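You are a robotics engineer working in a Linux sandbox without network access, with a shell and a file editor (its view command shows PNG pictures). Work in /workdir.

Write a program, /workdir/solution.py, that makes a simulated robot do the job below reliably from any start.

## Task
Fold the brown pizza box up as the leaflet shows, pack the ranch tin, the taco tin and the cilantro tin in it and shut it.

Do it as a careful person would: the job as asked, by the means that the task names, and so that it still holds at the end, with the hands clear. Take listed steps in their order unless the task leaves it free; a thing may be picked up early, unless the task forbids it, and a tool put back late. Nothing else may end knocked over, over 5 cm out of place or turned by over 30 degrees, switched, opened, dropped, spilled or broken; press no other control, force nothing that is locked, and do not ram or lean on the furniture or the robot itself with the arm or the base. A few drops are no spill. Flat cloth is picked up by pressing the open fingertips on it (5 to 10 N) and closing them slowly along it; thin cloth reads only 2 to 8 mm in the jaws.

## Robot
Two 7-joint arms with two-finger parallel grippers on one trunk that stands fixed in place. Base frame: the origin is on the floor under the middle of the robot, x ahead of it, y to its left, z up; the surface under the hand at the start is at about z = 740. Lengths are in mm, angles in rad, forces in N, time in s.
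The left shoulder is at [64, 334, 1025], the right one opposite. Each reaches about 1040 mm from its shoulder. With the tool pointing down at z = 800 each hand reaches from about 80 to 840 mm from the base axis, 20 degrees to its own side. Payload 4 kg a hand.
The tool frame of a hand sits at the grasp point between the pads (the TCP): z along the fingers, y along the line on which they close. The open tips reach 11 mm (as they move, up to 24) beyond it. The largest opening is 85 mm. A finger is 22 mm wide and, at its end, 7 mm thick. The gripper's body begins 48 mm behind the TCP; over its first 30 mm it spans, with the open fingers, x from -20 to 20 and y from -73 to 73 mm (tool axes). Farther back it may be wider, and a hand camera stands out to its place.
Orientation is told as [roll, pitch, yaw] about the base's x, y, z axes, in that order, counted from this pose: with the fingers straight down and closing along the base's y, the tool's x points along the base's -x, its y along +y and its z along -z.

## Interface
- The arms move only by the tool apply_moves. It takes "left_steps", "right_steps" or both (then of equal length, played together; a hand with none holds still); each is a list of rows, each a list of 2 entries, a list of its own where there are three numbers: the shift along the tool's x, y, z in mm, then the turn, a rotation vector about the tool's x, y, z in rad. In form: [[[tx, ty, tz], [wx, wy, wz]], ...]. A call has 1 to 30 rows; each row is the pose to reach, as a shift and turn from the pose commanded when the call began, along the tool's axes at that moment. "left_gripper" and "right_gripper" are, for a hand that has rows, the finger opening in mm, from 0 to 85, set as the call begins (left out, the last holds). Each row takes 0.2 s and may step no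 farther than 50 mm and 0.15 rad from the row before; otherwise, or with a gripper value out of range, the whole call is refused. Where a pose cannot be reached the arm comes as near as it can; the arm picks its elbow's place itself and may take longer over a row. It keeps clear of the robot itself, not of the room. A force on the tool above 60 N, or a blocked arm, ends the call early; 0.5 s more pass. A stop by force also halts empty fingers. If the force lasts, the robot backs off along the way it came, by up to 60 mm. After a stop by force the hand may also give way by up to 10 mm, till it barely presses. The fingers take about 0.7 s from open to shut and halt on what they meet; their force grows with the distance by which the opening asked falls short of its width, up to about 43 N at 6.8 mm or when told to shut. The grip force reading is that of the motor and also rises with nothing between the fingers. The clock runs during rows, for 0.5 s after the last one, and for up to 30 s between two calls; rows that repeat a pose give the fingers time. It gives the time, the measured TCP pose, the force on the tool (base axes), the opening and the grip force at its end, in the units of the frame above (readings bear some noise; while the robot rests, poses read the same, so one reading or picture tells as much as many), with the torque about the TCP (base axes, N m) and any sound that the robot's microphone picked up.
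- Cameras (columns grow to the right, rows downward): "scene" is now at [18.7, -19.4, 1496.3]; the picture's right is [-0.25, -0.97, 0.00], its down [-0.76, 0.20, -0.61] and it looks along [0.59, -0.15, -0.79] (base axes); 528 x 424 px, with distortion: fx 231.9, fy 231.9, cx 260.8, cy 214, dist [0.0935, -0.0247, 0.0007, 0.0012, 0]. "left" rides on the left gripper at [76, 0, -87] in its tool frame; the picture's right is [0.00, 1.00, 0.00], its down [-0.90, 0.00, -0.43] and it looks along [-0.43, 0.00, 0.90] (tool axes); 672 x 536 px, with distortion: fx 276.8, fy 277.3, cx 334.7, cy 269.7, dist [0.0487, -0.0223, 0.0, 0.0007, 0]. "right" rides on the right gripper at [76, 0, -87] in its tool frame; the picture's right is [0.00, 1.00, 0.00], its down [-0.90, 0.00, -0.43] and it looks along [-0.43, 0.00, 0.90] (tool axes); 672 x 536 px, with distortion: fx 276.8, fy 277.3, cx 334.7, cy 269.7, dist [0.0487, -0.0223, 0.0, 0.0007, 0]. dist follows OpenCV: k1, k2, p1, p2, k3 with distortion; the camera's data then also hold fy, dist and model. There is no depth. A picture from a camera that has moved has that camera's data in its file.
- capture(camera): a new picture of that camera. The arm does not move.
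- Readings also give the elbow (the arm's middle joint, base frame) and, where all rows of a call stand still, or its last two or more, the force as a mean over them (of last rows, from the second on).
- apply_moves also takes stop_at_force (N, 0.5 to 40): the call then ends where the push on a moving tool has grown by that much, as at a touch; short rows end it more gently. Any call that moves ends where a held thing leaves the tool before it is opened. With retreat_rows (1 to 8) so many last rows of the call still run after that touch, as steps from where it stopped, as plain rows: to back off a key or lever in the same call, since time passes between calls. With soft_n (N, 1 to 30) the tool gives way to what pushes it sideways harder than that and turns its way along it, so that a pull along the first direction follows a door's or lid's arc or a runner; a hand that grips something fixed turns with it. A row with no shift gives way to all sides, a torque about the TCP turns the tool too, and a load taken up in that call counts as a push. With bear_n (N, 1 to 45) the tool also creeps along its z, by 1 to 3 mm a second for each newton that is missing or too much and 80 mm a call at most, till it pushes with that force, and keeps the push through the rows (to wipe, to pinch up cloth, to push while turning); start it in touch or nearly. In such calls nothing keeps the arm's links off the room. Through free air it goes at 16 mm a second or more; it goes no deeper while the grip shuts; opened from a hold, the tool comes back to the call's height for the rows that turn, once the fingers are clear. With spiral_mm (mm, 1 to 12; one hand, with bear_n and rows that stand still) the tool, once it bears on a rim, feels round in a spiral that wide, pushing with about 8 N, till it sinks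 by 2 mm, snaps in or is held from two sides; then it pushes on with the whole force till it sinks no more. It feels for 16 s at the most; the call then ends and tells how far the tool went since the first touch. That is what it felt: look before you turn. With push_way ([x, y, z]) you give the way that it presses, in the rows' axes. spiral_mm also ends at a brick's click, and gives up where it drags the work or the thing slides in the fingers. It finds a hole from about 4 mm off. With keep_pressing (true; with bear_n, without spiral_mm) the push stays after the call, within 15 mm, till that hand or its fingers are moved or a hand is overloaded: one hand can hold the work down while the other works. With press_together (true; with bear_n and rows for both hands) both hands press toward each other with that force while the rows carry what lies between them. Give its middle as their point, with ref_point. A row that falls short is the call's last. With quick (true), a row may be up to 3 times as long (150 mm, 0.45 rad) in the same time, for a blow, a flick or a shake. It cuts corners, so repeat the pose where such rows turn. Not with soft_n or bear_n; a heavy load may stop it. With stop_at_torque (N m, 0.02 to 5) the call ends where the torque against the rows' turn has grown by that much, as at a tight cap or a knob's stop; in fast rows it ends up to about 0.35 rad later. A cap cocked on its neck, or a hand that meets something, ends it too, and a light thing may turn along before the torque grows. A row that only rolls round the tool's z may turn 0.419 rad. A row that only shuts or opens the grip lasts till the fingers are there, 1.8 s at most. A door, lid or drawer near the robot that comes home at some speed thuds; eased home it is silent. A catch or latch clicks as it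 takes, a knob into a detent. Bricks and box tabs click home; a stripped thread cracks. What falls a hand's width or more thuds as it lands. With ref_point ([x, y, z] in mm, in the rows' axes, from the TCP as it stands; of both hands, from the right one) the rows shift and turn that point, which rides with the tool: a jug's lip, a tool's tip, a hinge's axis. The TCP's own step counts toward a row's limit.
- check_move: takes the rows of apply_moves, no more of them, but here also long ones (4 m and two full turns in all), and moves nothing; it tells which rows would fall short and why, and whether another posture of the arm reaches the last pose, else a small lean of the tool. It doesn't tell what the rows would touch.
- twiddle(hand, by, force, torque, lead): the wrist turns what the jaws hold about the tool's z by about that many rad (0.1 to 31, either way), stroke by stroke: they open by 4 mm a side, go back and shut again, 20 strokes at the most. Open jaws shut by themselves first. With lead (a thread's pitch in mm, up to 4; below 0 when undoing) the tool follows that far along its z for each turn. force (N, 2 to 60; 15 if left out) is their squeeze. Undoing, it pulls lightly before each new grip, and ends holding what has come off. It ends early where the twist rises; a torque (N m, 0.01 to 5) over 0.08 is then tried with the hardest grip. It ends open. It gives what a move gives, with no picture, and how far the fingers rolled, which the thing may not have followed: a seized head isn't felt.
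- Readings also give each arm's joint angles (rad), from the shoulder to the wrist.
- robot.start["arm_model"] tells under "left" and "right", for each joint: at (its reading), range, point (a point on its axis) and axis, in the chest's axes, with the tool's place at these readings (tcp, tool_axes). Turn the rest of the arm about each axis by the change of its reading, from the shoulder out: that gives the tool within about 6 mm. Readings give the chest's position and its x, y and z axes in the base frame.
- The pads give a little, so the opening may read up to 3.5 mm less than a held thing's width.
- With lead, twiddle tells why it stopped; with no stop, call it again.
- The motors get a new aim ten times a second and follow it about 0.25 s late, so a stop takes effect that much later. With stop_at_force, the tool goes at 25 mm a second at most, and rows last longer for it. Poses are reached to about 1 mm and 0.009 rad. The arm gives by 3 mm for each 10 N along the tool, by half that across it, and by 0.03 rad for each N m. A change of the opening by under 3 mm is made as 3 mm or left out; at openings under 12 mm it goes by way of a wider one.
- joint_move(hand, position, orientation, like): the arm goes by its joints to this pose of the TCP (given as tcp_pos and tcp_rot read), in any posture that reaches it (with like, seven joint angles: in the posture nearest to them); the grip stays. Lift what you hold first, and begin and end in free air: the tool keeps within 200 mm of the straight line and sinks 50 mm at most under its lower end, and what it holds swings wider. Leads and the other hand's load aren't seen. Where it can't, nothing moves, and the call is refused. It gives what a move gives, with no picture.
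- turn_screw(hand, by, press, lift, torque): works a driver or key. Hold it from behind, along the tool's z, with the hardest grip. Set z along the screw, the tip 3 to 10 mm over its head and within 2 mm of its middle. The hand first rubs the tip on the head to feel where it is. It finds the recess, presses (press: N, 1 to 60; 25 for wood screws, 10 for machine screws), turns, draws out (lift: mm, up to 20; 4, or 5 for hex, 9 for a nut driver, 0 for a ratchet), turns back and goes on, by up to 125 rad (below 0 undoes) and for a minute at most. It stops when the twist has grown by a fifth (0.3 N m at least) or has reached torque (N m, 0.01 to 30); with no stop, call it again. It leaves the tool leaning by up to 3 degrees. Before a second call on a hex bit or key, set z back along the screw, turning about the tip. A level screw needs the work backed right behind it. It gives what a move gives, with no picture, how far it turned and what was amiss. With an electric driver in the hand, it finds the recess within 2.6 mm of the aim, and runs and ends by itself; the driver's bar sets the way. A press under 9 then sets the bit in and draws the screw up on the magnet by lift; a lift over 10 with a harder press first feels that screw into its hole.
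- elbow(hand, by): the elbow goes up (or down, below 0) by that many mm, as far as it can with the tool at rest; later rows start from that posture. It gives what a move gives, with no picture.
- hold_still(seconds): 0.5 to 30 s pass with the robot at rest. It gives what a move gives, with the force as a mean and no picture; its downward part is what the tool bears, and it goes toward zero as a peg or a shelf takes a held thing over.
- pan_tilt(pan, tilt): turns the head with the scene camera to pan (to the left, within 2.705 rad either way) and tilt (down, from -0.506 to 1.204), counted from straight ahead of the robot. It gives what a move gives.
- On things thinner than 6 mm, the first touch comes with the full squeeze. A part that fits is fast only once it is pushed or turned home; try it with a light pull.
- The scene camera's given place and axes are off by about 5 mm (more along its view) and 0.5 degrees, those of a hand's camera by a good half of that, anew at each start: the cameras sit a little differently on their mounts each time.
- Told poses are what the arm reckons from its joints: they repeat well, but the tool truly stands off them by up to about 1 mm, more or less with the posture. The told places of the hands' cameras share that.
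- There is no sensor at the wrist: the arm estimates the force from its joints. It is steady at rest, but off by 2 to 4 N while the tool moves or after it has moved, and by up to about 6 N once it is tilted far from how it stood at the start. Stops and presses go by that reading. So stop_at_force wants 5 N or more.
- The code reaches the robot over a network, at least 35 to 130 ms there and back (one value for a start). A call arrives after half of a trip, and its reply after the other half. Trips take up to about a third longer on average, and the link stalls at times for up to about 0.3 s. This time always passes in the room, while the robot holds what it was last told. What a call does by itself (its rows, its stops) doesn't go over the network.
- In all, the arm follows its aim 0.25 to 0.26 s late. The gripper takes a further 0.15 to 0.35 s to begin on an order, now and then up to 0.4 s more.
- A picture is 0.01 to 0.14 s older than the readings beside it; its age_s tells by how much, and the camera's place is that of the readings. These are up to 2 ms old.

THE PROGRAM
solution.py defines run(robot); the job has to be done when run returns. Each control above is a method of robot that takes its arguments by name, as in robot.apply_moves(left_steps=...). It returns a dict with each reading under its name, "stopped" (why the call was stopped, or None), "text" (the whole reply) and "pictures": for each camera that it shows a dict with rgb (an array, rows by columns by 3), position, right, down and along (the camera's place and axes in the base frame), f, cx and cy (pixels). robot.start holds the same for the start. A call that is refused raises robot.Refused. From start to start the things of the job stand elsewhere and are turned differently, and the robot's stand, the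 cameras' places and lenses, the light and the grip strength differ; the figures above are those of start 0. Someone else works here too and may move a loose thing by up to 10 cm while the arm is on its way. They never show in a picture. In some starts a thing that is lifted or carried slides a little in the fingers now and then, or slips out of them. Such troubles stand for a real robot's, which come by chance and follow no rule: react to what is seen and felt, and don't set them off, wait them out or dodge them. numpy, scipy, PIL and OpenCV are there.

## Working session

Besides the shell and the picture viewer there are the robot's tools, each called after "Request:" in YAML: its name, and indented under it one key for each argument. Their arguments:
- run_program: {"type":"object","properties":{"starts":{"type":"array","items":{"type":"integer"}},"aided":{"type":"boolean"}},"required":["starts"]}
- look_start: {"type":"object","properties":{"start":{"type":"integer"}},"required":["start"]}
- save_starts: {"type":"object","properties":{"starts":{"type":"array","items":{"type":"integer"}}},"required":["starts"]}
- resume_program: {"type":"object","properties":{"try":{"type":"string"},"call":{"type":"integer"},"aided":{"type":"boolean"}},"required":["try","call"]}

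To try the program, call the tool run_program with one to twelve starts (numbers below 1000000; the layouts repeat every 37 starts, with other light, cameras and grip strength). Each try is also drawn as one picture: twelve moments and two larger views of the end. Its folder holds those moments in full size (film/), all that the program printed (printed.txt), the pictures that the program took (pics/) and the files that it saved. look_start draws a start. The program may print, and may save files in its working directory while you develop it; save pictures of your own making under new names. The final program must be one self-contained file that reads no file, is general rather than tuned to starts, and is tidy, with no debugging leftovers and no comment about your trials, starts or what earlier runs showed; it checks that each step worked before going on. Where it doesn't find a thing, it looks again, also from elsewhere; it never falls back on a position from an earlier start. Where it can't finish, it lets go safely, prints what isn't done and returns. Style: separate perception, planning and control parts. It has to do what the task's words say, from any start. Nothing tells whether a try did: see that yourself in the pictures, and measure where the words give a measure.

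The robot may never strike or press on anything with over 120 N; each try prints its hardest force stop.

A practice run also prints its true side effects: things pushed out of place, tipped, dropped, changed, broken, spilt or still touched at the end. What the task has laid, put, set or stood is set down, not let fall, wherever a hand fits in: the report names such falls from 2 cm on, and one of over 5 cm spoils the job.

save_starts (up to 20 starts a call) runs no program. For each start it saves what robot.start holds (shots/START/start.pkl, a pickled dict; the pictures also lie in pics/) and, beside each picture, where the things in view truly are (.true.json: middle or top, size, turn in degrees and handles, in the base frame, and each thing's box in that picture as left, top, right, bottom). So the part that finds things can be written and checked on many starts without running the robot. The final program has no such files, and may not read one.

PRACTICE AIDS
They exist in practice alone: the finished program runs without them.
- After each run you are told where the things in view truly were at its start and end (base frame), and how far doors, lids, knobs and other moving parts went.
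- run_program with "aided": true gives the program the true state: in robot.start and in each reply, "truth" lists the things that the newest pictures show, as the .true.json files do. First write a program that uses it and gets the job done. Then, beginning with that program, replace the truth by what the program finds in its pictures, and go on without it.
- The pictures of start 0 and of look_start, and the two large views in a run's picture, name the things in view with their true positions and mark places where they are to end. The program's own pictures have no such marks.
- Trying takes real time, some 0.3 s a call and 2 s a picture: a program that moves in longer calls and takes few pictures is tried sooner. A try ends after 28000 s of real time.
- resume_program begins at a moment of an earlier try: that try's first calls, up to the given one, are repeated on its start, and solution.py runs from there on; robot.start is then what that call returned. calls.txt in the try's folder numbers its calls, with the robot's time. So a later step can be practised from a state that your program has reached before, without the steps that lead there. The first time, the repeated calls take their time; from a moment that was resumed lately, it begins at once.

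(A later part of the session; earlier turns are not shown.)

Request:
run_program:
  starts: [38,41,43,44,46,47,48,51,52,55]
  aided: true

```text
start 38: the program ran to its end; ended at 618 s after 308 calls; force stops 0; side effects: none; picture: runs/081_start38/film.png
truly, at the start (base frame, mm): brown pizza box middle [617.0, -48.0, 741.0], turned -9.0 degrees; ranch tin middle [789.0, -311.0, 758.0], turned 112.0 degrees; brown pizza box inside top [617.0, -47.0, 743.0], turned -9.0 degrees; taco tin middle [716.0, -366.0, 758.0], turned 119.0 degrees; cilantro tin middle [629.0, -393.0, 758.0], turned 126.0 degrees; brown pizza box left side middle [502.0, -31.0, 741.0], turned to 0.0 degrees (shut 90.0, open 0.0); brown pizza box left back ear middle [519.0, 79.0, 741.0], turned to 0.0 degrees (shut 90.0, open 0.0); brown pizza box left front ear middle [485.0, -142.0, 741.0], turned to -0.0 degrees (shut 90.0, open 0.0); brown pizza box left lid wing middle [545.0, 186.0, 741.0], turned to 0.0 degrees (shut 90.0, open 0.0); brown pizza box back wall middle [634.0, 62.0, 741.0], turned to -0.0 degrees (shut 90.0, open 0.0); brown pizza box inner wall middle [592.0, -213.0, 741.0], turned to 0.0 degrees (shut 90.0, open 0.0); brown pizza box front wall middle [600.0, -158.0, 741.0], turned to -0.0 degrees (shut 90.0, open 0.0); brown pizza box wall top middle [596.0, -186.0, 741.0], turned to -0.0 degrees (shut 90.0, open 0.0); seasoning board middle [713.0, -359.0, 744.0], turned 117.0 degrees; brown pizza box lid middle [649.0, 167.0, 741.0], turned to 0.0 degrees (shut 90.0, open 0.0)
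truly, at the end (base frame, mm): brown pizza box middle [531.0, -78.0, 741.0], turned -2.0 degrees; brown pizza box wall top middle [528.0, -162.0, 791.0], turned to 89.6 degrees (shut 90.0, open 0.0); brown pizza box front wall middle [528.0, -165.0, 766.0], turned to 89.4 degrees (shut 90.0, open 0.0); brown pizza box inner wall middle [528.0, -158.0, 766.0], turned to 89.6 degrees (shut 90.0, open 0.0); brown pizza box lid flap middle [529.0, -154.0, 764.0], turned to 85.8 degrees (shut 90.0, open 0.0); brown pizza box lid middle [531.0, -72.0, 787.0], turned to 94.0 degrees (shut 90.0, open 0.0); brown pizza box right lid wing middle [616.0, -77.0, 768.0], turned to 96.1 degrees (shut 90.0, open 0.0); brown pizza box left lid wing middle [446.0, -72.0, 768.0], turned to 96.7 degrees (shut 90.0, open 0.0); brown pizza box right side middle [622.0, -81.0, 766.0], turned to 91.4 degrees (shut 90.0, open 0.0); brown pizza box left side middle [439.0, -75.0, 766.0], turned to 89.7 degrees (shut 90.0, open 0.0); brown pizza box back wall middle [534.0, 9.0, 766.0], turned to 88.3 degrees (shut 90.0, open 0.0); brown pizza box left back ear middle [469.0, 6.0, 766.0], turned to 93.1 degrees (shut 90.0, open 0.0); brown pizza box right back ear middle [597.0, 0.0, 765.0], turned to 96.7 degrees (shut 90.0, open 0.0); seasoning board middle [713.0, -359.0, 744.0], turned 117.0 degrees
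truly, parts that move: brown pizza box left side turns from 90 (shut) to 0 (open) degrees: 0 at the start, 0 to 154.7 on the way, 89.7 at the end; brown pizza box left back ear turns from 90 (shut) to 0 (open) degrees: 0 at the start, -58.8 to 171.7 on the way, 93.1 at the end; brown pizza box left front ear turns from 90 (shut) to 0 (open) degrees: -0 at the start, -58.8 to 170.5 on the way, 89.6 at the end; brown pizza box left lid wing turns from 90 (shut) to 0 (open) degrees: 0 at the start, -1.1 to 166.2 on the way, 96.7 at the end; brown pizza box back wall turns from 90 (shut) to 0 (open) degrees: -0 at the start, -0.3 to 90.7 on the way, 88.3 at the end; brown pizza box inner wall turns from 90 (shut) to 0 (open) degrees: 0 at the start, -0.9 to 110.1 on the way, 89.6 at the end; brown pizza box front wall turns from 90 (shut) to 0 (open) degrees: -0 at the start, -0 to 90.7 on the way, 89.4 at the end; brown pizza box wall top turns from 90 (shut) to 0 (open) degrees: -0 at the start, -0 to 98 on the way, 89.6 at the end

start 41: the program ran to its end; ended at 589 s after 310 calls; force stops 0; side effects: none; picture: runs/081_start41/film.png
truly, at the start (base frame, mm): brown pizza box middle [603.0, -28.0, 741.0], turned -17.0 degrees; ranch tin middle [706.0, -305.0, 758.0], turned 115.0 degrees; brown pizza box inside top [603.0, -26.0, 743.0], turned -17.0 degrees; taco tin middle [636.0, -364.0, 758.0], turned 122.0 degrees; cilantro tin middle [550.0, -395.0, 758.0], turned 129.0 degrees; brown pizza box left side middle [491.0, 6.0, 741.0], turned to 0.0 degrees (shut 90.0, open 0.0); brown pizza box left back ear middle [523.0, 112.0, 741.0], turned to 0.0 degrees (shut 90.0, open 0.0); brown pizza box left front ear middle [459.0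, -102.0, 741.0], turned to -0.0 degrees (shut 90.0, open 0.0); brown pizza box back wall middle [635.0, 79.0, 741.0], turned to -0.0 degrees (shut 90.0, open 0.0); brown pizza box left lid wing middle [565.0, 214.0, 741.0], turned to 0.0 degrees (shut 90.0, open 0.0); brown pizza box front wall middle [570.0, -134.0, 741.0], turned to -0.0 degrees (shut 90.0, open 0.0); brown pizza box wall top middle [562.0, -161.0, 741.0], turned to -0.0 degrees (shut 90.0, open 0.0); brown pizza box lid middle [665.0, 180.0, 741.0], turned to 0.0 degrees (shut 90.0, open 0.0); brown pizza box inner wall middle [554.0, -187.0, 741.0], turned to 0.0 degrees (shut 90.0, open 0.0); brown pizza box right side middle [714.0, -61.0, 741.0], turned to 0.0 degrees (shut 90.0, open 0.0); brown pizza box right back ear middle [746.0, 45.0, 741.0], turned to 0.0 degrees (shut 90.0, open 0.0)
truly, at the end (base frame, mm): brown pizza box middle [498.0, -80.0, 741.0], turned 0.0 degrees; brown pizza box wall top middle [498.0, -163.0, 791.0], turned to 90.3 degrees (shut 90.0, open 0.0); brown pizza box front wall middle [498.0, -167.0, 766.0], turned to 89.4 degrees (shut 90.0, open 0.0); brown pizza box inner wall middle [498.0, -159.0, 766.0], turned to 88.9 degrees (shut 90.0, open 0.0); brown pizza box lid flap middle [498.0, -155.0, 765.0], turned to 86.2 degrees (shut 90.0, open 0.0); brown pizza box lid middle [498.0, -73.0, 788.0], turned to 93.6 degrees (shut 90.0, open 0.0); brown pizza box left lid wing middle [413.0, -76.0, 769.0], turned to 96.4 degrees (shut 90.0, open 0.0); brown pizza box right lid wing middle [583.0, -76.0, 769.0], turned to 96.8 degrees (shut 90.0, open 0.0); brown pizza box right side middle [589.0, -80.0, 766.0], turned to 91.4 degrees (shut 90.0, open 0.0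); brown pizza box left side middle [407.0, -80.0, 766.0], turned to 89.9 degrees (shut 90.0, open 0.0); brown pizza box back wall middle [498.0, 8.0, 766.0], turned to 88.1 degrees (shut 90.0, open 0.0); brown pizza box left back ear middle [434.0, 1.0, 766.0], turned to 94.6 degrees (shut 90.0, open 0.0); brown pizza box right back ear middle [562.0, 1.0, 765.0], turned to 95.8 degrees (shut 90.0, open 0.0); seasoning board middle [632.0, -357.0, 744.0], turned 120.0 degrees; pizza box leaflet middle [888.0, 22.0, 873.0], turned -104.0 degrees
truly, parts that move: brown pizza box left side turns from 90 (shut) to 0 (open) degrees: 0 at the start, 0 to 155.6 on the way, 89.9 at the end; brown pizza box left back ear turns from 90 (shut) to 0 (open) degrees: 0 at the start, -61.3 to 172 on the way, 94.6 at the end; brown pizza box left front ear turns from 90 (shut) to 0 (open) degrees: -0 at the start, -61.3 to 172 on the way, 89.6 at the end; brown pizza box back wall turns from 90 (shut) to 0 (open) degrees: -0 at the start, -1.9 to 90.7 on the way, 88.1 at the end; brown pizza box left lid wing turns from 90 (shut) to 0 (open) degrees: 0 at the start, 0 to 166.1 on the way, 96.4 at the end; brown pizza box front wall turns from 90 (shut) to 0 (open) degrees: -0 at the start, -0 to 90.7 on the way, 89.4 at the end; brown pizza box wall top turns from 90 (shut) to 0 (open) degrees: -0 at the start, -0 to 98.3 on the way, 90.3 at the end; brown pizza box lid turns from 90 (shut) to 0 (open) degrees: 0 at the start, -1.2 to 93.6 on the way, 93.6 at the end

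start 43: the program ran to its end; ended at 596 s after 301 calls; force stops 0; side effects: none; picture: runs/081_start43/film.png
truly, at the start (base frame, mm): brown pizza box middle [507.0, 13.0, 741.0], turned -15.0 degrees; ranch tin middle [537.0, -311.0, 758.0], turned -101.0 degrees; brown pizza box inside top [508.0, 15.0, 743.0], turned -15.0 degrees; taco tin middle [628.0, -305.0, 758.0], turned -94.0 degrees; cilantro tin middle [716.0, -331.0, 758.0], turned -87.0 degrees; brown pizza box back wall middle [536.0, 121.0, 741.0], turned to -0.0 degrees (shut 90.0, open 0.0); brown pizza box right back ear middle [648.0, 90.0, 741.0], turned to 0.0 degrees (shut 90.0, open 0.0); brown pizza box left back ear middle [424.0, 150.0, 741.0], turned to 0.0 degrees (shut 90.0, open 0.0); brown pizza box right side middle [620.0, -17.0, 741.0], turned to 0.0 degrees (shut 90.0, open 0.0); brown pizza box lid middle [563.0, 223.0, 741.0], turned to 0.0 degrees (shut 90.0, open 0.0); brown pizza box left side middle [395.0, 43.0, 741.0], turned to 0.0 degrees (shut 90.0, open 0.0); brown pizza box right lid wing middle [666.0, 199.0, 741.0], turned to 0.0 degrees (shut 90.0, open 0.0); brown pizza box left lid wing middle [461.0, 253.0, 741.0], turned to 0.0 degrees (shut 90.0, open 0.0); brown pizza box front wall middle [479.0, -95.0, 741.0], turned to -0.0 degrees (shut 90.0, open 0.0); brown pizza box wall top middle [472.0, -121.0, 741.0], turned to -0.0 degrees (shut 90.0, open 0.0); brown pizza box right front ear middle [591.0, -125.0, 741.0], turned to -0.0 degrees (shut 90.0, open 0.0)
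truly, at the end (base frame, mm): brown pizza box middle [496.0, -77.0, 741.0], turned 0.0 degrees; brown pizza box wall top middle [496.0, -160.0, 791.0], turned to 90.4 degrees (shut 90.0, open 0.0); brown pizza box front wall middle [496.0, -164.0, 766.0], turned to 89.4 degrees (shut 90.0, open 0.0); brown pizza box inner wall middle [496.0, -157.0, 766.0], turned to 88.8 degrees (shut 90.0, open 0.0); brown pizza box lid flap middle [496.0, -152.0, 764.0], turned to 86.1 degrees (shut 90.0, open 0.0); brown pizza box lid middle [496.0, -71.0, 787.0], turned to 93.8 degrees (shut 90.0, open 0.0); brown pizza box left lid wing middle [411.0, -73.0, 768.0], turned to 96.5 degrees (shut 90.0, open 0.0); brown pizza box right lid wing middle [580.0, -73.0, 768.0], turned to 96.9 degrees (shut 90.0, open 0.0); brown pizza box left side middle [404.0, -77.0, 766.0], turned to 89.8 degrees (shut 90.0, open 0.0); brown pizza box right side middle [587.0, -77.0, 766.0], turned to 91.3 degrees (shut 90.0, open 0.0); brown pizza box back wall middle [496.0, 10.0, 766.0], turned to 88.5 degrees (shut 90.0, open 0.0); brown pizza box left back ear middle [432.0, 4.0, 766.0], turned to 95.3 degrees (shut 90.0, open 0.0); brown pizza box right back ear middle [560.0, 3.0, 765.0], turned to 96.7 degrees (shut 90.0, open 0.0); seasoning board middle [627.0, -313.0, 744.0], turned -96.0 degrees; pizza box leaflet middle [877.0, 37.0, 873.0], turned -84.0 degrees
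truly, parts that move: brown pizza box back wall turns from 90 (shut) to 0 (open) degrees: -0 at the start, -0.2 to 90.8 on the way, 88.5 at the end; brown pizza box right back ear turns from 90 (shut) to 0 (open) degrees: 0 at the start, -68.9 to 172 on the way, 96.7 at the end; brown pizza box left back ear turns from 90 (shut) to 0 (open) degrees: 0 at the start, -60.3 to 172 on the way, 95.3 at the end; brown pizza box right side turns from 90 (shut) to 0 (open) degrees: 0 at the start, 0 to 158 on the way, 91.3 at the end; brown pizza box lid turns from 90 (shut) to 0 (open) degrees: 0 at the start, -1.4 to 93.8 on the way, 93.8 at the end; brown pizza box left side turns from 90 (shut) to 0 (open) degrees: 0 at the start, 0 to 155.1 on the way, 89.8 at the end; brown pizza box right lid wing turns from 90 (shut) to 0 (open) degrees: 0 at the start, 0 to 166.9 on the way, 96.9 at the end; brown pizza box left lid wing turns from 90 (shut) to 0 (open) degrees: 0 at the start, 0 to 166 on the way, 96.5 at the end

start 44: the program ran to its end; ended at 632 s after 320 calls; force stops 0; side effects: none; picture: runs/081_start44/film.png
truly, at the start (base frame, mm): brown pizza box middle [628.0, -59.0, 741.0], turned -14.0 degrees; ranch tin middle [768.0, -417.0, 758.0], turned 57.0 degrees; brown pizza box inside top [629.0, -57.0, 743.0], turned -14.0 degrees; taco tin middle [681.0, -388.0, 758.0], turned 64.0 degrees; cilantro tin middle [609.0, -331.0, 758.0], turned 71.0 degrees; brown pizza box left side middle [516.0, -30.0, 741.0], turned to 0.0 degrees (shut 90.0, open 0.0); brown pizza box left back ear middle [543.0, 77.0, 741.0], turned to 0.0 degrees (shut 90.0, open 0.0); brown pizza box back wall middle [656.0, 49.0, 741.0], turned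 to -0.0 degrees (shut 90.0, open 0.0); brown pizza box left front ear middle [488.0, -139.0, 741.0], turned to -0.0 degrees (shut 90.0, open 0.0); brown pizza box left lid wing middle [580.0, 181.0, 741.0], turned to 0.0 degrees (shut 90.0, open 0.0); brown pizza box front wall middle [601.0, -167.0, 741.0], turned to -0.0 degrees (shut 90.0, open 0.0); brown pizza box lid middle [682.0, 152.0, 741.0], turned to 0.0 degrees (shut 90.0, open 0.0); brown pizza box wall top middle [594.0, -194.0, 741.0], turned to -0.0 degrees (shut 90.0, open 0.0); brown pizza box right side middle [741.0, -88.0, 741.0], turned to 0.0 degrees (shut 90.0, open 0.0); brown pizza box right back ear middle [768.0, 20.0, 741.0], turned to 0.0 degrees (shut 90.0, open 0.0); seasoning board middle [684.0, -381.0, 744.0], turned 62.0 degrees
truly, at the end (base frame, mm): brown pizza box middle [491.0, -81.0, 741.0], turned 0.0 degrees; brown pizza box wall top middle [491.0, -165.0, 791.0], turned to 88.8 degrees (shut 90.0, open 0.0); brown pizza box front wall middle [491.0, -168.0, 766.0], turned to 89.4 degrees (shut 90.0, open 0.0); brown pizza box inner wall middle [491.0, -161.0, 767.0], turned to 90.4 degrees (shut 90.0, open 0.0); brown pizza box lid flap middle [491.0, -156.0, 765.0], turned to 86.1 degrees (shut 90.0, open 0.0); brown pizza box lid middle [491.0, -74.0, 788.0], turned to 93.7 degrees (shut 90.0, open 0.0); brown pizza box right lid wing middle [576.0, -78.0, 769.0], turned to 97.0 degrees (shut 90.0, open 0.0); brown pizza box left lid wing middle [406.0, -76.0, 769.0], turned to 94.7 degrees (shut 90.0, open 0.0); brown pizza box left side middle [400.0, -80.0, 766.0], turned to 90.3 degrees (shut 90.0, open 0.0); brown pizza box right side middle [582.0, -82.0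, 766.0], turned to 91.3 degrees (shut 90.0, open 0.0); brown pizza box back wall middle [492.0, 6.0, 766.0], turned to 88.1 degrees (shut 90.0, open 0.0); brown pizza box left back ear middle [428.0, 0.0, 766.0], turned to 94.5 degrees (shut 90.0, open 0.0); brown pizza box right back ear middle [555.0, -1.0, 765.0], turned to 95.5 degrees (shut 90.0, open 0.0); seasoning board middle [684.0, -381.0, 744.0], turned 62.0 degrees
truly, parts that move: brown pizza box left side turns from 90 (shut) to 0 (open) degrees: 0 at the start, 0 to 155.1 on the way, 90.3 at the end; brown pizza box left back ear turns from 90 (shut) to 0 (open) degrees: 0 at the start, -59.7 to 172 on the way, 94.5 at the end; brown pizza box back wall turns from 90 (shut) to 0 (open) degrees: -0 at the start, -0.2 to 90.7 on the way, 88.1 at the end; brown pizza box left front ear turns from 90 (shut) to 0 (open) degrees: -0 at the start, -59.7 to 170.9 on the way, 89.6 at the end; brown pizza box left lid wing turns from 90 (shut) to 0 (open) degrees: 0 at the start, 0 to 163.3 on the way, 94.7 at the end; brown pizza box front wall turns from 90 (shut) to 0 (open) degrees: -0 at the start, -0 to 90.7 on the way, 89.4 at the end; brown pizza box lid turns from 90 (shut) to 0 (open) degrees: 0 at the start, -1.2 to 93.7 on the way, 93.7 at the end; brown pizza box wall top turns from 90 (shut) to 0 (open) degrees: -0 at the start, -0 to 98.4 on the way, 88.8 at the end

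start 46: the program ran to its end; ended at 600 s after 312 calls; force stops 0; side effects: none; picture: runs/081_start46/film.png
truly, at the start (base frame, mm): brown pizza box middle [455.0, 29.0, 741.0], turned 23.0 degrees; ranch tin middle [649.0, -370.0, 758.0], turned 59.0 degrees; brown pizza box inside top [454.0, 31.0, 743.0], turned 23.0 degrees; taco tin middle [561.0, -344.0, 758.0], turned 66.0 degrees; cilantro tin middle [487.0, -290.0, 758.0], turned 73.0 degrees; seasoning board middle [564.0, -337.0, 744.0], turned 64.0 degrees; brown pizza box back wall middle [411.0, 132.0, 741.0], turned to -0.0 degrees (shut 90.0, open 0.0); brown pizza box right side middle [562.0, 75.0, 741.0], turned to 0.0 degrees (shut 90.0, open 0.0); brown pizza box right back ear middle [518.0, 177.0, 741.0], turned to 0.0 degrees (shut 90.0, open 0.0); brown pizza box left side middle [348.0, -16.0, 741.0], turned to 0.0 degrees (shut 90.0, open 0.0); brown pizza box left back ear middle [305.0, 86.0, 741.0], turned to 0.0 degrees (shut 90.0, open 0.0); brown pizza box front wall middle [498.0, -73.0, 741.0], turned to -0.0 degrees (shut 90.0, open 0.0); brown pizza box lid middle [370.0, 229.0, 741.0], turned to -0.0 degrees (shut 90.0, open 0.0); brown pizza box wall top middle [509.0, -99.0, 741.0], turned to -0.0 degrees (shut 90.0, open 0.0); brown pizza box right front ear middle [606.0, -29.0, 741.0], turned to -0.0 degrees (shut 90.0, open 0.0); brown pizza box left front ear middle [392.0, -120.0, 741.0], turned to -0.0 degrees (shut 90.0, open 0.0)
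truly, at the end (base frame, mm): brown pizza box middle [496.0, -81.0, 741.0], turned 0.0 degrees; brown pizza box wall top middle [496.0, -164.0, 791.0], turned to 89.3 degrees (shut 90.0, open 0.0); brown pizza box front wall middle [496.0, -168.0, 766.0], turned to 89.4 degrees (shut 90.0, open 0.0); brown pizza box inner wall middle [496.0, -161.0, 766.0], turned to 89.9 degrees (shut 90.0, open 0.0); brown pizza box lid flap middle [496.0, -156.0, 764.0], turned to 85.7 degrees (shut 90.0, open 0.0); brown pizza box lid middle [496.0, -74.0, 787.0], turned to 94.1 degrees (shut 90.0, open 0.0); brown pizza box left lid wing middle [412.0, -76.0, 768.0], turned to 97.4 degrees (shut 90.0, open 0.0); brown pizza box right lid wing middle [581.0, -77.0, 768.0], turned to 95.8 degrees (shut 90.0, open 0.0); brown pizza box left side middle [405.0, -80.0, 766.0], turned to 90.3 degrees (shut 90.0, open 0.0); brown pizza box right side middle [587.0, -81.0, 766.0], turned to 91.4 degrees (shut 90.0, open 0.0); brown pizza box back wall middle [497.0, 7.0, 766.0], turned to 88.2 degrees (shut 90.0, open 0.0); brown pizza box right back ear middle [560.0, -1.0, 765.0], turned to 96.2 degrees (shut 90.0, open 0.0); brown pizza box left back ear middle [433.0, 0.0, 766.0], turned to 95.2 degrees (shut 90.0, open 0.0); seasoning board middle [564.0, -337.0, 744.0], turned 64.0 degrees; pizza box leaflet middle [849.0, 79.0, 873.0], turned -87.0 degrees
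truly, parts that move: brown pizza box back wall turns from 90 (shut) to 0 (open) degrees: -0 at the start, -0.2 to 90.8 on the way, 88.2 at the end; brown pizza box right side turns from 90 (shut) to 0 (open) degrees: 0 at the start, 0 to 158.3 on the way, 91.4 at the end; brown pizza box right back ear turns from 90 (shut) to 0 (open) degrees: 0 at the start, -69.9 to 172 on the way, 96.2 at the end; brown pizza box left side turns from 90 (shut) to 0 (open) degrees: 0 at the start, 0 to 155.6 on the way, 90.3 at the end; brown pizza box left back ear turns from 90 (shut) to 0 (open) degrees: 0 at the start, -60.9 to 172 on the way, 95.2 at the end; brown pizza box front wall turns from 90 (shut) to 0 (open) degrees: -0 at the start, -0 to 90.7 on the way, 89.4 at the end; brown pizza box lid turns from 90 (shut) to 0 (open) degrees: -0 at the start, -1.3 to 94.1 on the way, 94.1 at the end; brown pizza box wall top turns from 90 (shut) to 0 (open) degrees: -0 at the start, -0 to 98.5 on the way, 89.3 at the end

start 47: the program ran to its end; ended at 592 s after 302 calls; force stops 0; side effects: none; picture: runs/081_start47/film.png
truly, at the start (base frame, mm): brown pizza box middle [649.0, -64.0, 741.0], turned 16.0 degrees; ranch tin middle [627.0, -417.0, 758.0], turned -108.0 degrees; brown pizza box inside top [648.0, -63.0, 743.0], turned 16.0 degrees; taco tin middle [719.0, -422.0, 758.0], turned -101.0 degrees; cilantro tin middle [803.0, -459.0, 758.0], turned -94.0 degrees; brown pizza box left back ear middle [507.0, 11.0, 741.0], turned to 0.0 degrees (shut 90.0, open 0.0); brown pizza box left lid wing middle [487.0, 120.0, 741.0], turned to 0.0 degrees (shut 90.0, open 0.0); brown pizza box left side middle [537.0, -96.0, 741.0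], turned to 0.0 degrees (shut 90.0, open 0.0); brown pizza box back wall middle [619.0, 43.0, 741.0], turned to -0.0 degrees (shut 90.0, open 0.0); brown pizza box lid middle [590.0, 145.0, 741.0], turned to 0.0 degrees (shut 90.0, open 0.0); brown pizza box left front ear middle [567.0, -204.0, 741.0], turned to -0.0 degrees (shut 90.0, open 0.0); brown pizza box lid flap middle [563.0, 243.0, 741.0], turned to 0.0 degrees (shut 90.0, open 0.0); brown pizza box front wall middle [679.0, -171.0, 741.0], turned to -0.0 degrees (shut 90.0, open 0.0); brown pizza box right back ear middle [731.0, 74.0, 741.0], turned to 0.0 degrees (shut 90.0, open 0.0); brown pizza box right lid wing middle [692.0, 177.0, 741.0], turned to 0.0 degrees (shut 90.0, open 0.0); brown pizza box wall top middle [686.0, -198.0, 741.0], turned to -0.0 degrees (shut 90.0, open 0.0)
truly, at the end (base frame, mm): brown pizza box middle [541.0, -77.0, 741.0], turned 0.0 degrees; brown pizza box wall top middle [540.0, -161.0, 791.0], turned to 88.8 degrees (shut 90.0, open 0.0); brown pizza box front wall middle [540.0, -164.0, 766.0], turned to 89.4 degrees (shut 90.0, open 0.0); brown pizza box inner wall middle [540.0, -157.0, 767.0], turned to 90.4 degrees (shut 90.0, open 0.0); brown pizza box lid flap middle [540.0, -153.0, 764.0], turned to 85.6 degrees (shut 90.0, open 0.0); brown pizza box lid middle [541.0, -71.0, 787.0], turned to 94.2 degrees (shut 90.0, open 0.0); brown pizza box right lid wing middle [625.0, -74.0, 768.0], turned to 96.5 degrees (shut 90.0, open 0.0); brown pizza box left lid wing middle [456.0, -72.0, 768.0], turned to 96.5 degrees (shut 90.0, open 0.0); brown pizza box right side middle [631.0, -78.0, 766.0], turned to 91.4 degrees (shut 90.0, open 0.0); brown pizza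 box back wall middle [541.0, 10.0, 766.0], turned to 88.0 degrees (shut 90.0, open 0.0); brown pizza box left side middle [449.0, -77.0, 766.0], turned to 90.0 degrees (shut 90.0, open 0.0); brown pizza box left back ear middle [477.0, 5.0, 766.0], turned to 93.9 degrees (shut 90.0, open 0.0); brown pizza box right back ear middle [605.0, 3.0, 765.0], turned to 95.0 degrees (shut 90.0, open 0.0); seasoning board middle [716.0, -432.0, 744.0], turned -104.0 degrees
truly, parts that move: brown pizza box left back ear turns from 90 (shut) to 0 (open) degrees: 0 at the start, -60.2 to 169.4 on the way, 93.9 at the end; brown pizza box left lid wing turns from 90 (shut) to 0 (open) degrees: 0 at the start, 0 to 166.3 on the way, 96.5 at the end; brown pizza box left side turns from 90 (shut) to 0 (open) degrees: 0 at the start, -0.1 to 155 on the way, 90 at the end; brown pizza box back wall turns from 90 (shut) to 0 (open) degrees: -0 at the start, -0.3 to 90.7 on the way, 88 at the end; brown pizza box lid turns from 90 (shut) to 0 (open) degrees: 0 at the start, -1.2 to 94.2 on the way, 94.2 at the end; brown pizza box left front ear turns from 90 (shut) to 0 (open) degrees: -0 at the start, -60.2 to 171 on the way, 89.6 at the end; brown pizza box lid flap turns from 90 (shut) to 0 (open) degrees: 0 at the start, 0 to 113.9 on the way, 85.6 at the end; brown pizza box front wall turns from 90 (shut) to 0 (open) degrees: -0 at the start, -0 to 90.7 on the way, 89.4 at the end

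start 48: the program ran to its end; ended at 599 s after 298 calls; force stops 0; side effects: none; picture: runs/081_start48/film.png
truly, at the start (base frame, mm): brown pizza box middle [577.0, 16.0, 741.0], turned 7.0 degrees; ranch tin middle [456.0, -337.0, 758.0], turned -117.0 degrees; brown pizza box inside top [576.0, 18.0, 743.0], turned 7.0 degrees; taco tin middle [545.0, -355.0, 758.0], turned -110.0 degrees; cilantro tin middle [623.0, -403.0, 758.0], turned -103.0 degrees; brown pizza box left side middle [461.0, 1.0, 741.0], turned to 0.0 degrees (shut 90.0, open 0.0); brown pizza box left back ear middle [447.0, 111.0, 741.0], turned to 0.0 degrees (shut 90.0, open 0.0); brown pizza box left front ear middle [476.0, -110.0, 741.0], turned to -0.0 degrees (shut 90.0, open 0.0); seasoning board middle [542.0, -362.0, 744.0], turned -112.0 degrees; brown pizza box back wall middle [562.0, 126.0, 741.0], turned to -0.0 degrees (shut 90.0, open 0.0); brown pizza box left lid wing middle [443.0, 221.0, 741.0], turned to 0.0 degrees (shut 90.0, open 0.0); brown pizza box front wall middle [591.0, -94.0, 741.0], turned to -0.0 degrees (shut 90.0, open 0.0); brown pizza box wall top middle [594.0, -122.0, 741.0], turned to -0.0 degrees (shut 90.0, open 0.0); brown pizza box inner wall middle [598.0, -149.0, 741.0], turned to 0.0 degrees (shut 90.0, open 0.0); brown pizza box lid middle [549.0, 231.0, 741.0], turned to 0.0 degrees (shut 90.0, open 0.0); brown pizza box right side middle [692.0, 31.0, 741.0], turned to 0.0 degrees (shut 90.0, open 0.0)
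truly, at the end (base frame, mm): brown pizza box middle [501.0, -76.0, 741.0], turned -1.0 degrees; brown pizza box wall top middle [499.0, -159.0, 791.0], turned to 90.3 degrees (shut 90.0, open 0.0); brown pizza box front wall middle [498.0, -162.0, 766.0], turned to 89.4 degrees (shut 90.0, open 0.0); brown pizza box inner wall middle [499.0, -155.0, 766.0], turned to 88.9 degrees (shut 90.0, open 0.0); brown pizza box lid flap middle [499.0, -151.0, 764.0], turned to 85.8 degrees (shut 90.0, open 0.0); brown pizza box lid middle [501.0, -69.0, 787.0], turned to 94.1 degrees (shut 90.0, open 0.0); brown pizza box right lid wing middle [585.0, -74.0, 768.0], turned to 97.4 degrees (shut 90.0, open 0.0); brown pizza box left lid wing middle [416.0, -69.0, 768.0], turned to 95.9 degrees (shut 90.0, open 0.0); brown pizza box right side middle [592.0, -78.0, 766.0], turned to 91.3 degrees (shut 90.0, open 0.0); brown pizza box left side middle [409.0, -73.0, 766.0], turned to 90.3 degrees (shut 90.0, open 0.0); brown pizza box back wall middle [503.0, 12.0, 766.0], turned to 88.2 degrees (shut 90.0, open 0.0); brown pizza box left back ear middle [439.0, 7.0, 766.0], turned to 95.4 degrees (shut 90.0, open 0.0); brown pizza box right back ear middle [566.0, 3.0, 765.0], turned to 96.5 degrees (shut 90.0, open 0.0); seasoning board middle [542.0, -362.0, 744.0], turned -112.0 degrees; pizza box leaflet middle [896.0, 96.0, 873.0], turned -82.0 degrees
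truly, parts that move: brown pizza box left side turns from 90 (shut) to 0 (open) degrees: 0 at the start, 0 to 155.4 on the way, 90.3 at the end; brown pizza box left back ear turns from 90 (shut) to 0 (open) degrees: 0 at the start, -61.1 to 172 on the way, 95.4 at the end; brown pizza box left front ear turns from 90 (shut) to 0 (open) degrees: -0 at the start, -61.1 to 172 on the way, 89.6 at the end; brown pizza box back wall turns from 90 (shut) to 0 (open) degrees: -0 at the start, -1.9 to 90.7 on the way, 88.2 at the end; brown pizza box left lid wing turns from 90 (shut) to 0 (open) degrees: 0 at the start, 0 to 165.1 on the way, 95.9 at the end; brown pizza box front wall turns from 90 (shut) to 0 (open) degrees: -0 at the start, -0 to 90.7 on the way, 89.4 at the end; brown pizza box wall top turns from 90 (shut) to 0 (open) degrees: -0 at the start, -0 to 98.3 on the way, 90.3 at the end; brown pizza box inner wall turns from 90 (shut) to 0 (open) degrees: 0 at the start, -1.1 to 109 on the way, 88.9 at the end

start 51: the program ran to its end; ended at 640 s after 337 calls; force stops 0; side effects: none; picture: runs/081_start51/film.png
truly, at the start (base frame, mm): brown pizza box middle [574.0, -42.0, 741.0], turned -26.0 degrees; ranch tin middle [633.0, -353.0, 758.0], turned -111.0 degrees; brown pizza box inside top [575.0, -41.0, 743.0], turned -26.0 degrees; taco tin middle [724.0, -362.0, 758.0], turned -104.0 degrees; cilantro tin middle [806.0, -402.0, 758.0], turned -97.0 degrees; brown pizza box left side middle [470.0, 9.0, 741.0], turned to 0.0 degrees (shut 90.0, open 0.0); brown pizza box left back ear middle [520.0, 108.0, 741.0], turned to 0.0 degrees (shut 90.0, open 0.0); brown pizza box left front ear middle [420.0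, -92.0, 741.0], turned to -0.0 degrees (shut 90.0, open 0.0); brown pizza box back wall middle [624.0, 57.0, 741.0], turned to -0.0 degrees (shut 90.0, open 0.0); brown pizza box front wall middle [525.0, -142.0, 741.0], turned to -0.0 degrees (shut 90.0, open 0.0); brown pizza box wall top middle [512.0, -167.0, 741.0], turned to -0.0 degrees (shut 90.0, open 0.0); brown pizza box left lid wing middle [577.0, 202.0, 741.0], turned to 0.0 degrees (shut 90.0, open 0.0); brown pizza box inner wall middle [500.0, -192.0, 741.0], turned to 0.0 degrees (shut 90.0, open 0.0); brown pizza box right side middle [678.0, -94.0, 741.0], turned to 0.0 degrees (shut 90.0, open 0.0); brown pizza box lid middle [671.0, 152.0, 741.0], turned to 0.0 degrees (shut 90.0, open 0.0); brown pizza box right back ear middle [727.0, 5.0, 741.0], turned to 0.0 degrees (shut 90.0, open 0.0)
truly, at the end (base frame, mm): brown pizza box middle [496.0, -76.0, 741.0], turned 0.0 degrees; brown pizza box wall top middle [495.0, -159.0, 791.0], turned to 90.2 degrees (shut 90.0, open 0.0); brown pizza box front wall middle [495.0, -162.0, 766.0], turned to 89.4 degrees (shut 90.0, open 0.0); brown pizza box inner wall middle [495.0, -155.0, 766.0], turned to 89.0 degrees (shut 90.0, open 0.0); brown pizza box lid flap middle [495.0, -151.0, 766.0], turned to 86.2 degrees (shut 90.0, open 0.0); brown pizza box lid middle [496.0, -69.0, 788.0], turned to 93.6 degrees (shut 90.0, open 0.0); brown pizza box left lid wing middle [411.0, -71.0, 769.0], turned to 95.3 degrees (shut 90.0, open 0.0); brown pizza box right lid wing middle [581.0, -72.0, 769.0], turned to 95.9 degrees (shut 90.0, open 0.0); brown pizza box left side middle [405.0, -75.0, 766.0], turned to 91.3 degrees (shut 90.0, open 0.0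); brown pizza box right side middle [587.0, -76.0, 766.0], turned to 91.4 degrees (shut 90.0, open 0.0); brown pizza box back wall middle [497.0, 12.0, 766.0], turned to 88.0 degrees (shut 90.0, open 0.0); brown pizza box right back ear middle [560.0, 5.0, 765.0], turned to 95.2 degrees (shut 90.0, open 0.0); brown pizza box left back ear middle [433.0, 6.0, 765.0], turned to 95.1 degrees (shut 90.0, open 0.0); seasoning board middle [718.0, -373.0, 744.0], turned -107.0 degrees
truly, parts that move: brown pizza box left side turns from 90 (shut) to 0 (open) degrees: 0 at the start, 0 to 157.3 on the way, 91.3 at the end; brown pizza box left back ear turns from 90 (shut) to 0 (open) degrees: 0 at the start, -66.6 to 170.9 on the way, 95.1 at the end; brown pizza box left front ear turns from 90 (shut) to 0 (open) degrees: -0 at the start, -66.7 to 171.4 on the way, 89.6 at the end; brown pizza box back wall turns from 90 (shut) to 0 (open) degrees: -0 at the start, -0.2 to 90.7 on the way, 88 at the end; brown pizza box front wall turns from 90 (shut) to 0 (open) degrees: -0 at the start, -0 to 90.7 on the way, 89.4 at the end; brown pizza box wall top turns from 90 (shut) to 0 (open) degrees: -0 at the start, -0 to 98.3 on the way, 90.2 at the end; brown pizza box left lid wing turns from 90 (shut) to 0 (open) degrees: 0 at the start, -0.8 to 164 on the way, 95.3 at the end; brown pizza box inner wall turns from 90 (shut) to 0 (open) degrees: 0 at the start, -0.9 to 109.9 on the way, 89 at the end

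start 52: the program ran to its end; ended at 603 s after 304 calls; force stops 0; side effects: none; picture: runs/081_start52/film.png
truly, at the start (base frame, mm): brown pizza box middle [604.0, -15.0, 741.0], turned 10.0 degrees; ranch tin middle [837.0, -397.0, 758.0], turned 76.0 degrees; brown pizza box inside top [604.0, -13.0, 743.0], turned 10.0 degrees; taco tin middle [746.0, -399.0, 758.0], turned 83.0 degrees; cilantro tin middle [659.0, -369.0, 758.0], turned 90.0 degrees; brown pizza box back wall middle [586.0, 95.0, 741.0], turned to -0.0 degrees (shut 90.0, open 0.0); brown pizza box left back ear middle [472.0, 75.0, 741.0], turned to 0.0 degrees (shut 90.0, open 0.0); brown pizza box lid middle [568.0, 199.0, 741.0], turned to 0.0 degrees (shut 90.0, open 0.0); brown pizza box left lid wing middle [463.0, 185.0, 741.0], turned to 0.0 degrees (shut 90.0, open 0.0); brown pizza box left side middle [490.0, -34.0, 741.0], turned to 0.0 degrees (shut 90.0, open 0.0); brown pizza box right back ear middle [700.0, 113.0, 741.0], turned to 0.0 degrees (shut 90.0, open 0.0); brown pizza box right lid wing middle [672.0, 220.0, 741.0], turned to 0.0 degrees (shut 90.0, open 0.0); brown pizza box right side middle [719.0, 4.0, 741.0], turned to 0.0 degrees (shut 90.0, open 0.0); brown pizza box left front ear middle [508.0, -145.0, 741.0], turned to -0.0 degrees (shut 90.0, open 0.0); brown pizza box lid flap middle [551.0, 299.0, 741.0], turned to 0.0 degrees (shut 90.0, open 0.0); brown pizza box inner wall middle [632.0, -179.0, 741.0], turned to -0.0 degrees (shut 90.0, open 0.0)
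truly, at the end (base frame, mm): brown pizza box middle [493.0, -78.0, 741.0], turned -1.0 degrees; brown pizza box wall top middle [492.0, -161.0, 791.0], turned to 89.6 degrees (shut 90.0, open 0.0); brown pizza box front wall middle [492.0, -164.0, 766.0], turned to 89.4 degrees (shut 90.0, open 0.0); brown pizza box inner wall middle [492.0, -157.0, 766.0], turned to 89.6 degrees (shut 90.0, open 0.0); brown pizza box lid flap middle [492.0, -153.0, 764.0], turned to 85.7 degrees (shut 90.0, open 0.0); brown pizza box lid middle [493.0, -71.0, 787.0], turned to 94.1 degrees (shut 90.0, open 0.0); brown pizza box right lid wing middle [578.0, -74.0, 768.0], turned to 97.0 degrees (shut 90.0, open 0.0); brown pizza box left lid wing middle [408.0, -73.0, 768.0], turned to 96.2 degrees (shut 90.0, open 0.0); brown pizza box right side middle [584.0, -79.0, 766.0], turned to 91.4 degrees (shut 90.0, open 0.0); brown pizza box left side middle [401.0, -77.0, 766.0], turned to 90.0 degrees (shut 90.0, open 0.0); brown pizza box back wall middle [494.0, 10.0, 766.0], turned to 88.1 degrees (shut 90.0, open 0.0); brown pizza box left back ear middle [430.0, 4.0, 766.0], turned to 94.4 degrees (shut 90.0, open 0.0); brown pizza box right back ear middle [557.0, 2.0, 765.0], turned to 95.6 degrees (shut 90.0, open 0.0); seasoning board middle [747.0, -392.0, 744.0], turned 81.0 degrees
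truly, parts that move: brown pizza box back wall turns from 90 (shut) to 0 (open) degrees: -0 at the start, -0.2 to 90.7 on the way, 88.1 at the end; brown pizza box left back ear turns from 90 (shut) to 0 (open) degrees: 0 at the start, -61.9 to 171.2 on the way, 94.4 at the end; brown pizza box lid turns from 90 (shut) to 0 (open) degrees: 0 at the start, -1.1 to 94.1 on the way, 94.1 at the end; brown pizza box left lid wing turns from 90 (shut) to 0 (open) degrees: 0 at the start, -0.2 to 165.5 on the way, 96.2 at the end; brown pizza box left side turns from 90 (shut) to 0 (open) degrees: 0 at the start, -0.1 to 155.6 on the way, 90 at the end; brown pizza box right back ear turns from 90 (shut) to 0 (open) degrees: 0 at the start, -68.5 to 172 on the way, 95.6 at the end; brown pizza box right lid wing turns from 90 (shut) to 0 (open) degrees: 0 at the start, 0 to 166.9 on the way, 97 at the end; brown pizza box right side turns from 90 (shut) to 0 (open) degrees: 0 at the start, 0 to 157.9 on the way, 91.4 at the end

start 55: the program ran to its end; ended at 585 s after 302 calls; force stops 0; side effects: none; picture: runs/081_start55/film.png
truly, at the start (base frame, mm): brown pizza box middle [532.0, -86.0, 741.0], turned -1.0 degrees; ranch tin middle [535.0, -361.0, 758.0], turned -102.0 degrees; brown pizza box inside top [532.0, -85.0, 743.0], turned -1.0 degrees; taco tin middle [627.0, -355.0, 758.0], turned -95.0 degrees; cilantro tin middle [714.0, -381.0, 758.0], turned -88.0 degrees; brown pizza box left back ear middle [418.0, 26.0, 741.0], turned to 0.0 degrees (shut 90.0, open 0.0); brown pizza box left side middle [416.0, -84.0, 741.0], turned to 0.0 degrees (shut 90.0, open 0.0); brown pizza box left lid wing middle [430.0, 136.0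, 741.0], turned to 0.0 degrees (shut 90.0, open 0.0); brown pizza box back wall middle [534.0, 25.0, 741.0], turned to -0.0 degrees (shut 90.0, open 0.0); seasoning board middle [626.0, -363.0, 744.0], turned -97.0 degrees; brown pizza box left front ear middle [414.0, -197.0, 741.0], turned to -0.0 degrees (shut 90.0, open 0.0); brown pizza box lid middle [536.0, 131.0, 741.0], turned to 0.0 degrees (shut 90.0, open 0.0); brown pizza box inner wall middle [529.0, -253.0, 741.0], turned to 0.0 degrees (shut 90.0, open 0.0); brown pizza box wall top middle [530.0, -225.0, 741.0], turned to -0.0 degrees (shut 90.0, open 0.0); brown pizza box front wall middle [530.0, -198.0, 741.0], turned to -0.0 degrees (shut 90.0, open 0.0); brown pizza box right back ear middle [650.0, 22.0, 741.0], turned to 0.0 degrees (shut 90.0, open 0.0)
truly, at the end (base frame, mm): brown pizza box middle [500.0, -78.0, 741.0], turned -1.0 degrees; brown pizza box wall top middle [498.0, -161.0, 791.0], turned to 90.2 degrees (shut 90.0, open 0.0); brown pizza box front wall middle [498.0, -165.0, 766.0], turned to 89.4 degrees (shut 90.0, open 0.0); brown pizza box inner wall middle [498.0, -158.0, 766.0], turned to 88.9 degrees (shut 90.0, open 0.0); brown pizza box lid flap middle [498.0, -153.0, 764.0], turned to 85.9 degrees (shut 90.0, open 0.0); brown pizza box left front ear middle [436.0, -160.0, 766.0], turned to 89.6 degrees (shut 90.0, open 0.0); brown pizza box lid middle [500.0, -71.0, 787.0], turned to 94.0 degrees (shut 90.0, open 0.0); brown pizza box right lid wing middle [584.0, -76.0, 768.0], turned to 97.3 degrees (shut 90.0, open 0.0); brown pizza box left lid wing middle [415.0, -72.0, 768.0], turned to 95.8 degrees (shut 90.0, open 0.0); brown pizza box right side middle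 [590.0, -80.0, 766.0], turned to 91.4 degrees (shut 90.0, open 0.0); brown pizza box left side middle [408.0, -76.0, 766.0], turned to 90.1 degrees (shut 90.0, open 0.0); brown pizza box back wall middle [501.0, 10.0, 766.0], turned to 88.2 degrees (shut 90.0, open 0.0); brown pizza box left back ear middle [437.0, 4.0, 766.0], turned to 94.9 degrees (shut 90.0, open 0.0); brown pizza box right back ear middle [565.0, 1.0, 765.0], turned to 96.2 degrees (shut 90.0, open 0.0); seasoning board middle [626.0, -363.0, 744.0], turned -97.0 degrees; pizza box leaflet middle [848.0, 45.0, 873.0], turned -88.0 degrees
truly, parts that move: brown pizza box left back ear turns from 90 (shut) to 0 (open) degrees: 0 at the start, -61.3 to 172 on the way, 94.9 at the end; brown pizza box left side turns from 90 (shut) to 0 (open) degrees: 0 at the start, 0 to 155.6 on the way, 90.1 at the end; brown pizza box left lid wing turns from 90 (shut) to 0 (open) degrees: 0 at the start, 0 to 165.1 on the way, 95.8 at the end; brown pizza box back wall turns from 90 (shut) to 0 (open) degrees: -0 at the start, -0.2 to 90.7 on the way, 88.2 at the end; brown pizza box left front ear turns from 90 (shut) to 0 (open) degrees: -0 at the start, -61.3 to 171.4 on the way, 89.6 at the end; brown pizza box lid turns from 90 (shut) to 0 (open) degrees: 0 at the start, -1.4 to 94 on the way, 94 at the end; brown pizza box inner wall turns from 90 (shut) to 0 (open) degrees: 0 at the start, -1.2 to 108.8 on the way, 88.9 at the end; brown pizza box wall top turns from 90 (shut) to 0 (open) degrees: -0 at the start, -0 to 98.5 on the way, 90.2 at the end
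```

```bash
cd /workdir; ./S2 081 | grep -v "plan blank"
```

```text
## 081_start38 308 calls
END Ns=90 Fs=91 Nfe=90 Ffe=90 Nbe=93 Fbe=97 fw=89 top=90 in=90 bw=88 lid=94 Nw=97 Fw=96 flap=86
## 081_start41 310 calls
END Ns=90 Fs=91 Nfe=90 Ffe=90 Nbe=95 Fbe=96 fw=89 top=90 in=89 bw=88 lid=94 Nw=96 Fw=97 flap=86
## 081_start43 301 calls
END Ns=90 Fs=91 Nfe=90 Ffe=90 Nbe=95 Fbe=97 fw=89 top=90 in=89 bw=88 lid=94 Nw=96 Fw=97 flap=86
## 081_start44 320 calls
    near side=82 true 90.3 MISMEASURED
    near front ear=86 true 94.3 MISMEASURED
Trouble with folding the front ears: the near side shows at 82 degrees.
END Ns=90 Fs=91 Nfe=90 Ffe=90 Nbe=94 Fbe=97 fw=89 top=89 in=90 bw=88 lid=94 Nw=95 Fw=97 flap=86
## 081_start46 312 calls
END Ns=90 Fs=91 Nfe=90 Ffe=90 Nbe=96 Fbe=96 fw=89 top=89 in=90 bw=88 lid=94 Nw=97 Fw=96 flap=86
## 081_start47 302 calls
    near front ear=86 true 94.2 MISMEASURED
END Ns=90 Fs=91 Nfe=90 Ffe=90 Nbe=94 Fbe=96 fw=89 top=89 in=90 bw=88 lid=94 Nw=96 Fw=96 flap=86
ELB-376
## 081_start48 298 calls
END Ns=90 Fs=91 Nfe=90 Ffe=90 Nbe=95 Fbe=96 fw=89 top=90 in=89 bw=88 lid=94 Nw=96 Fw=97 flap=86
## 081_start51 337 calls
Trouble with laying the blank out: the blank does not follow the fingers.
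END Ns=91 Fs=91 Nfe=90 Ffe=90 Nbe=95 Fbe=97 fw=89 top=90 in=89 bw=88 lid=94 Nw=95 Fw=96 flap=86
## 081_start52 304 calls
END Ns=90 Fs=91 Nfe=90 Ffe=90 Nbe=96 Fbe=96 fw=89 top=90 in=90 bw=88 lid=94 Nw=96 Fw=97 flap=86
## 081_start55 302 calls
END Ns=90 Fs=91 Nfe=90 Ffe=90 Nbe=95 Fbe=96 fw=89 top=90 in=89 bw=88 lid=94 Nw=96 Fw=97 flap=86
```

```bash
cd /workdir && ls && wc -l src/* && cat build && cat S2 && cat L
```

```text
L
L2
S
S2
__pycache__
build
dev
mk
pics
runs
shots
solution.py
src
start0
v
   79 src/10_geometry.py
   81 src/20_model.py
  278 src/30_perception.py
   41 src/32_folds.py
  104 src/34_table.py
  311 src/40_planning.py
  294 src/50_control.py
  558 src/60_job.py
 1746 total
#!/bin/bash
# ./build            final program
# ./build dev [first last [statefile]] [< extra code]
cd /workdir; cat src/*.py > solution.py
if [ "$1" = dev ]; then
  cat dev/tail.py >> solution.py
  echo "FIRST,LAST=${2:-0},${3:-99}" >> solution.py
  if [ -n "$4" ]; then python3 -c "import json,sys;print('STATE=',repr(json.load(open('$4'))))" >> solution.py; fi
  if [ -n "$X" ]; then cat $X >> solution.py; fi
fi
python3 -m py_compile solution.py; date
#!/bin/bash
# ./S2 run : short summary of each start of a run
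for d in /workdir/runs/$1_start*; do echo "## ${d##*/} $(grep -c . $d/calls.txt) calls"; grep -h "Trouble\|Not done\|^END\|STOP\|Error\|meet\|short\|reach\|plan \|thud\|MISMEAS" $d/log.txt | grep -v "back wall=3.*MISM\|held thing left.*roll_front\|roll_front.*held thing left\|touch_down.*changed by" | cut -c1-${W:-190}; grep -o "ELB-[0-9]*" $d/log.txt | sort | tail -1; done
#!/bin/bash
d=$(ls -d /workdir/runs/* | tail -${1:-1} | head -1); echo $d; cat $d/log.txt 2>/dev/null || cat $d/*/log.txt
```

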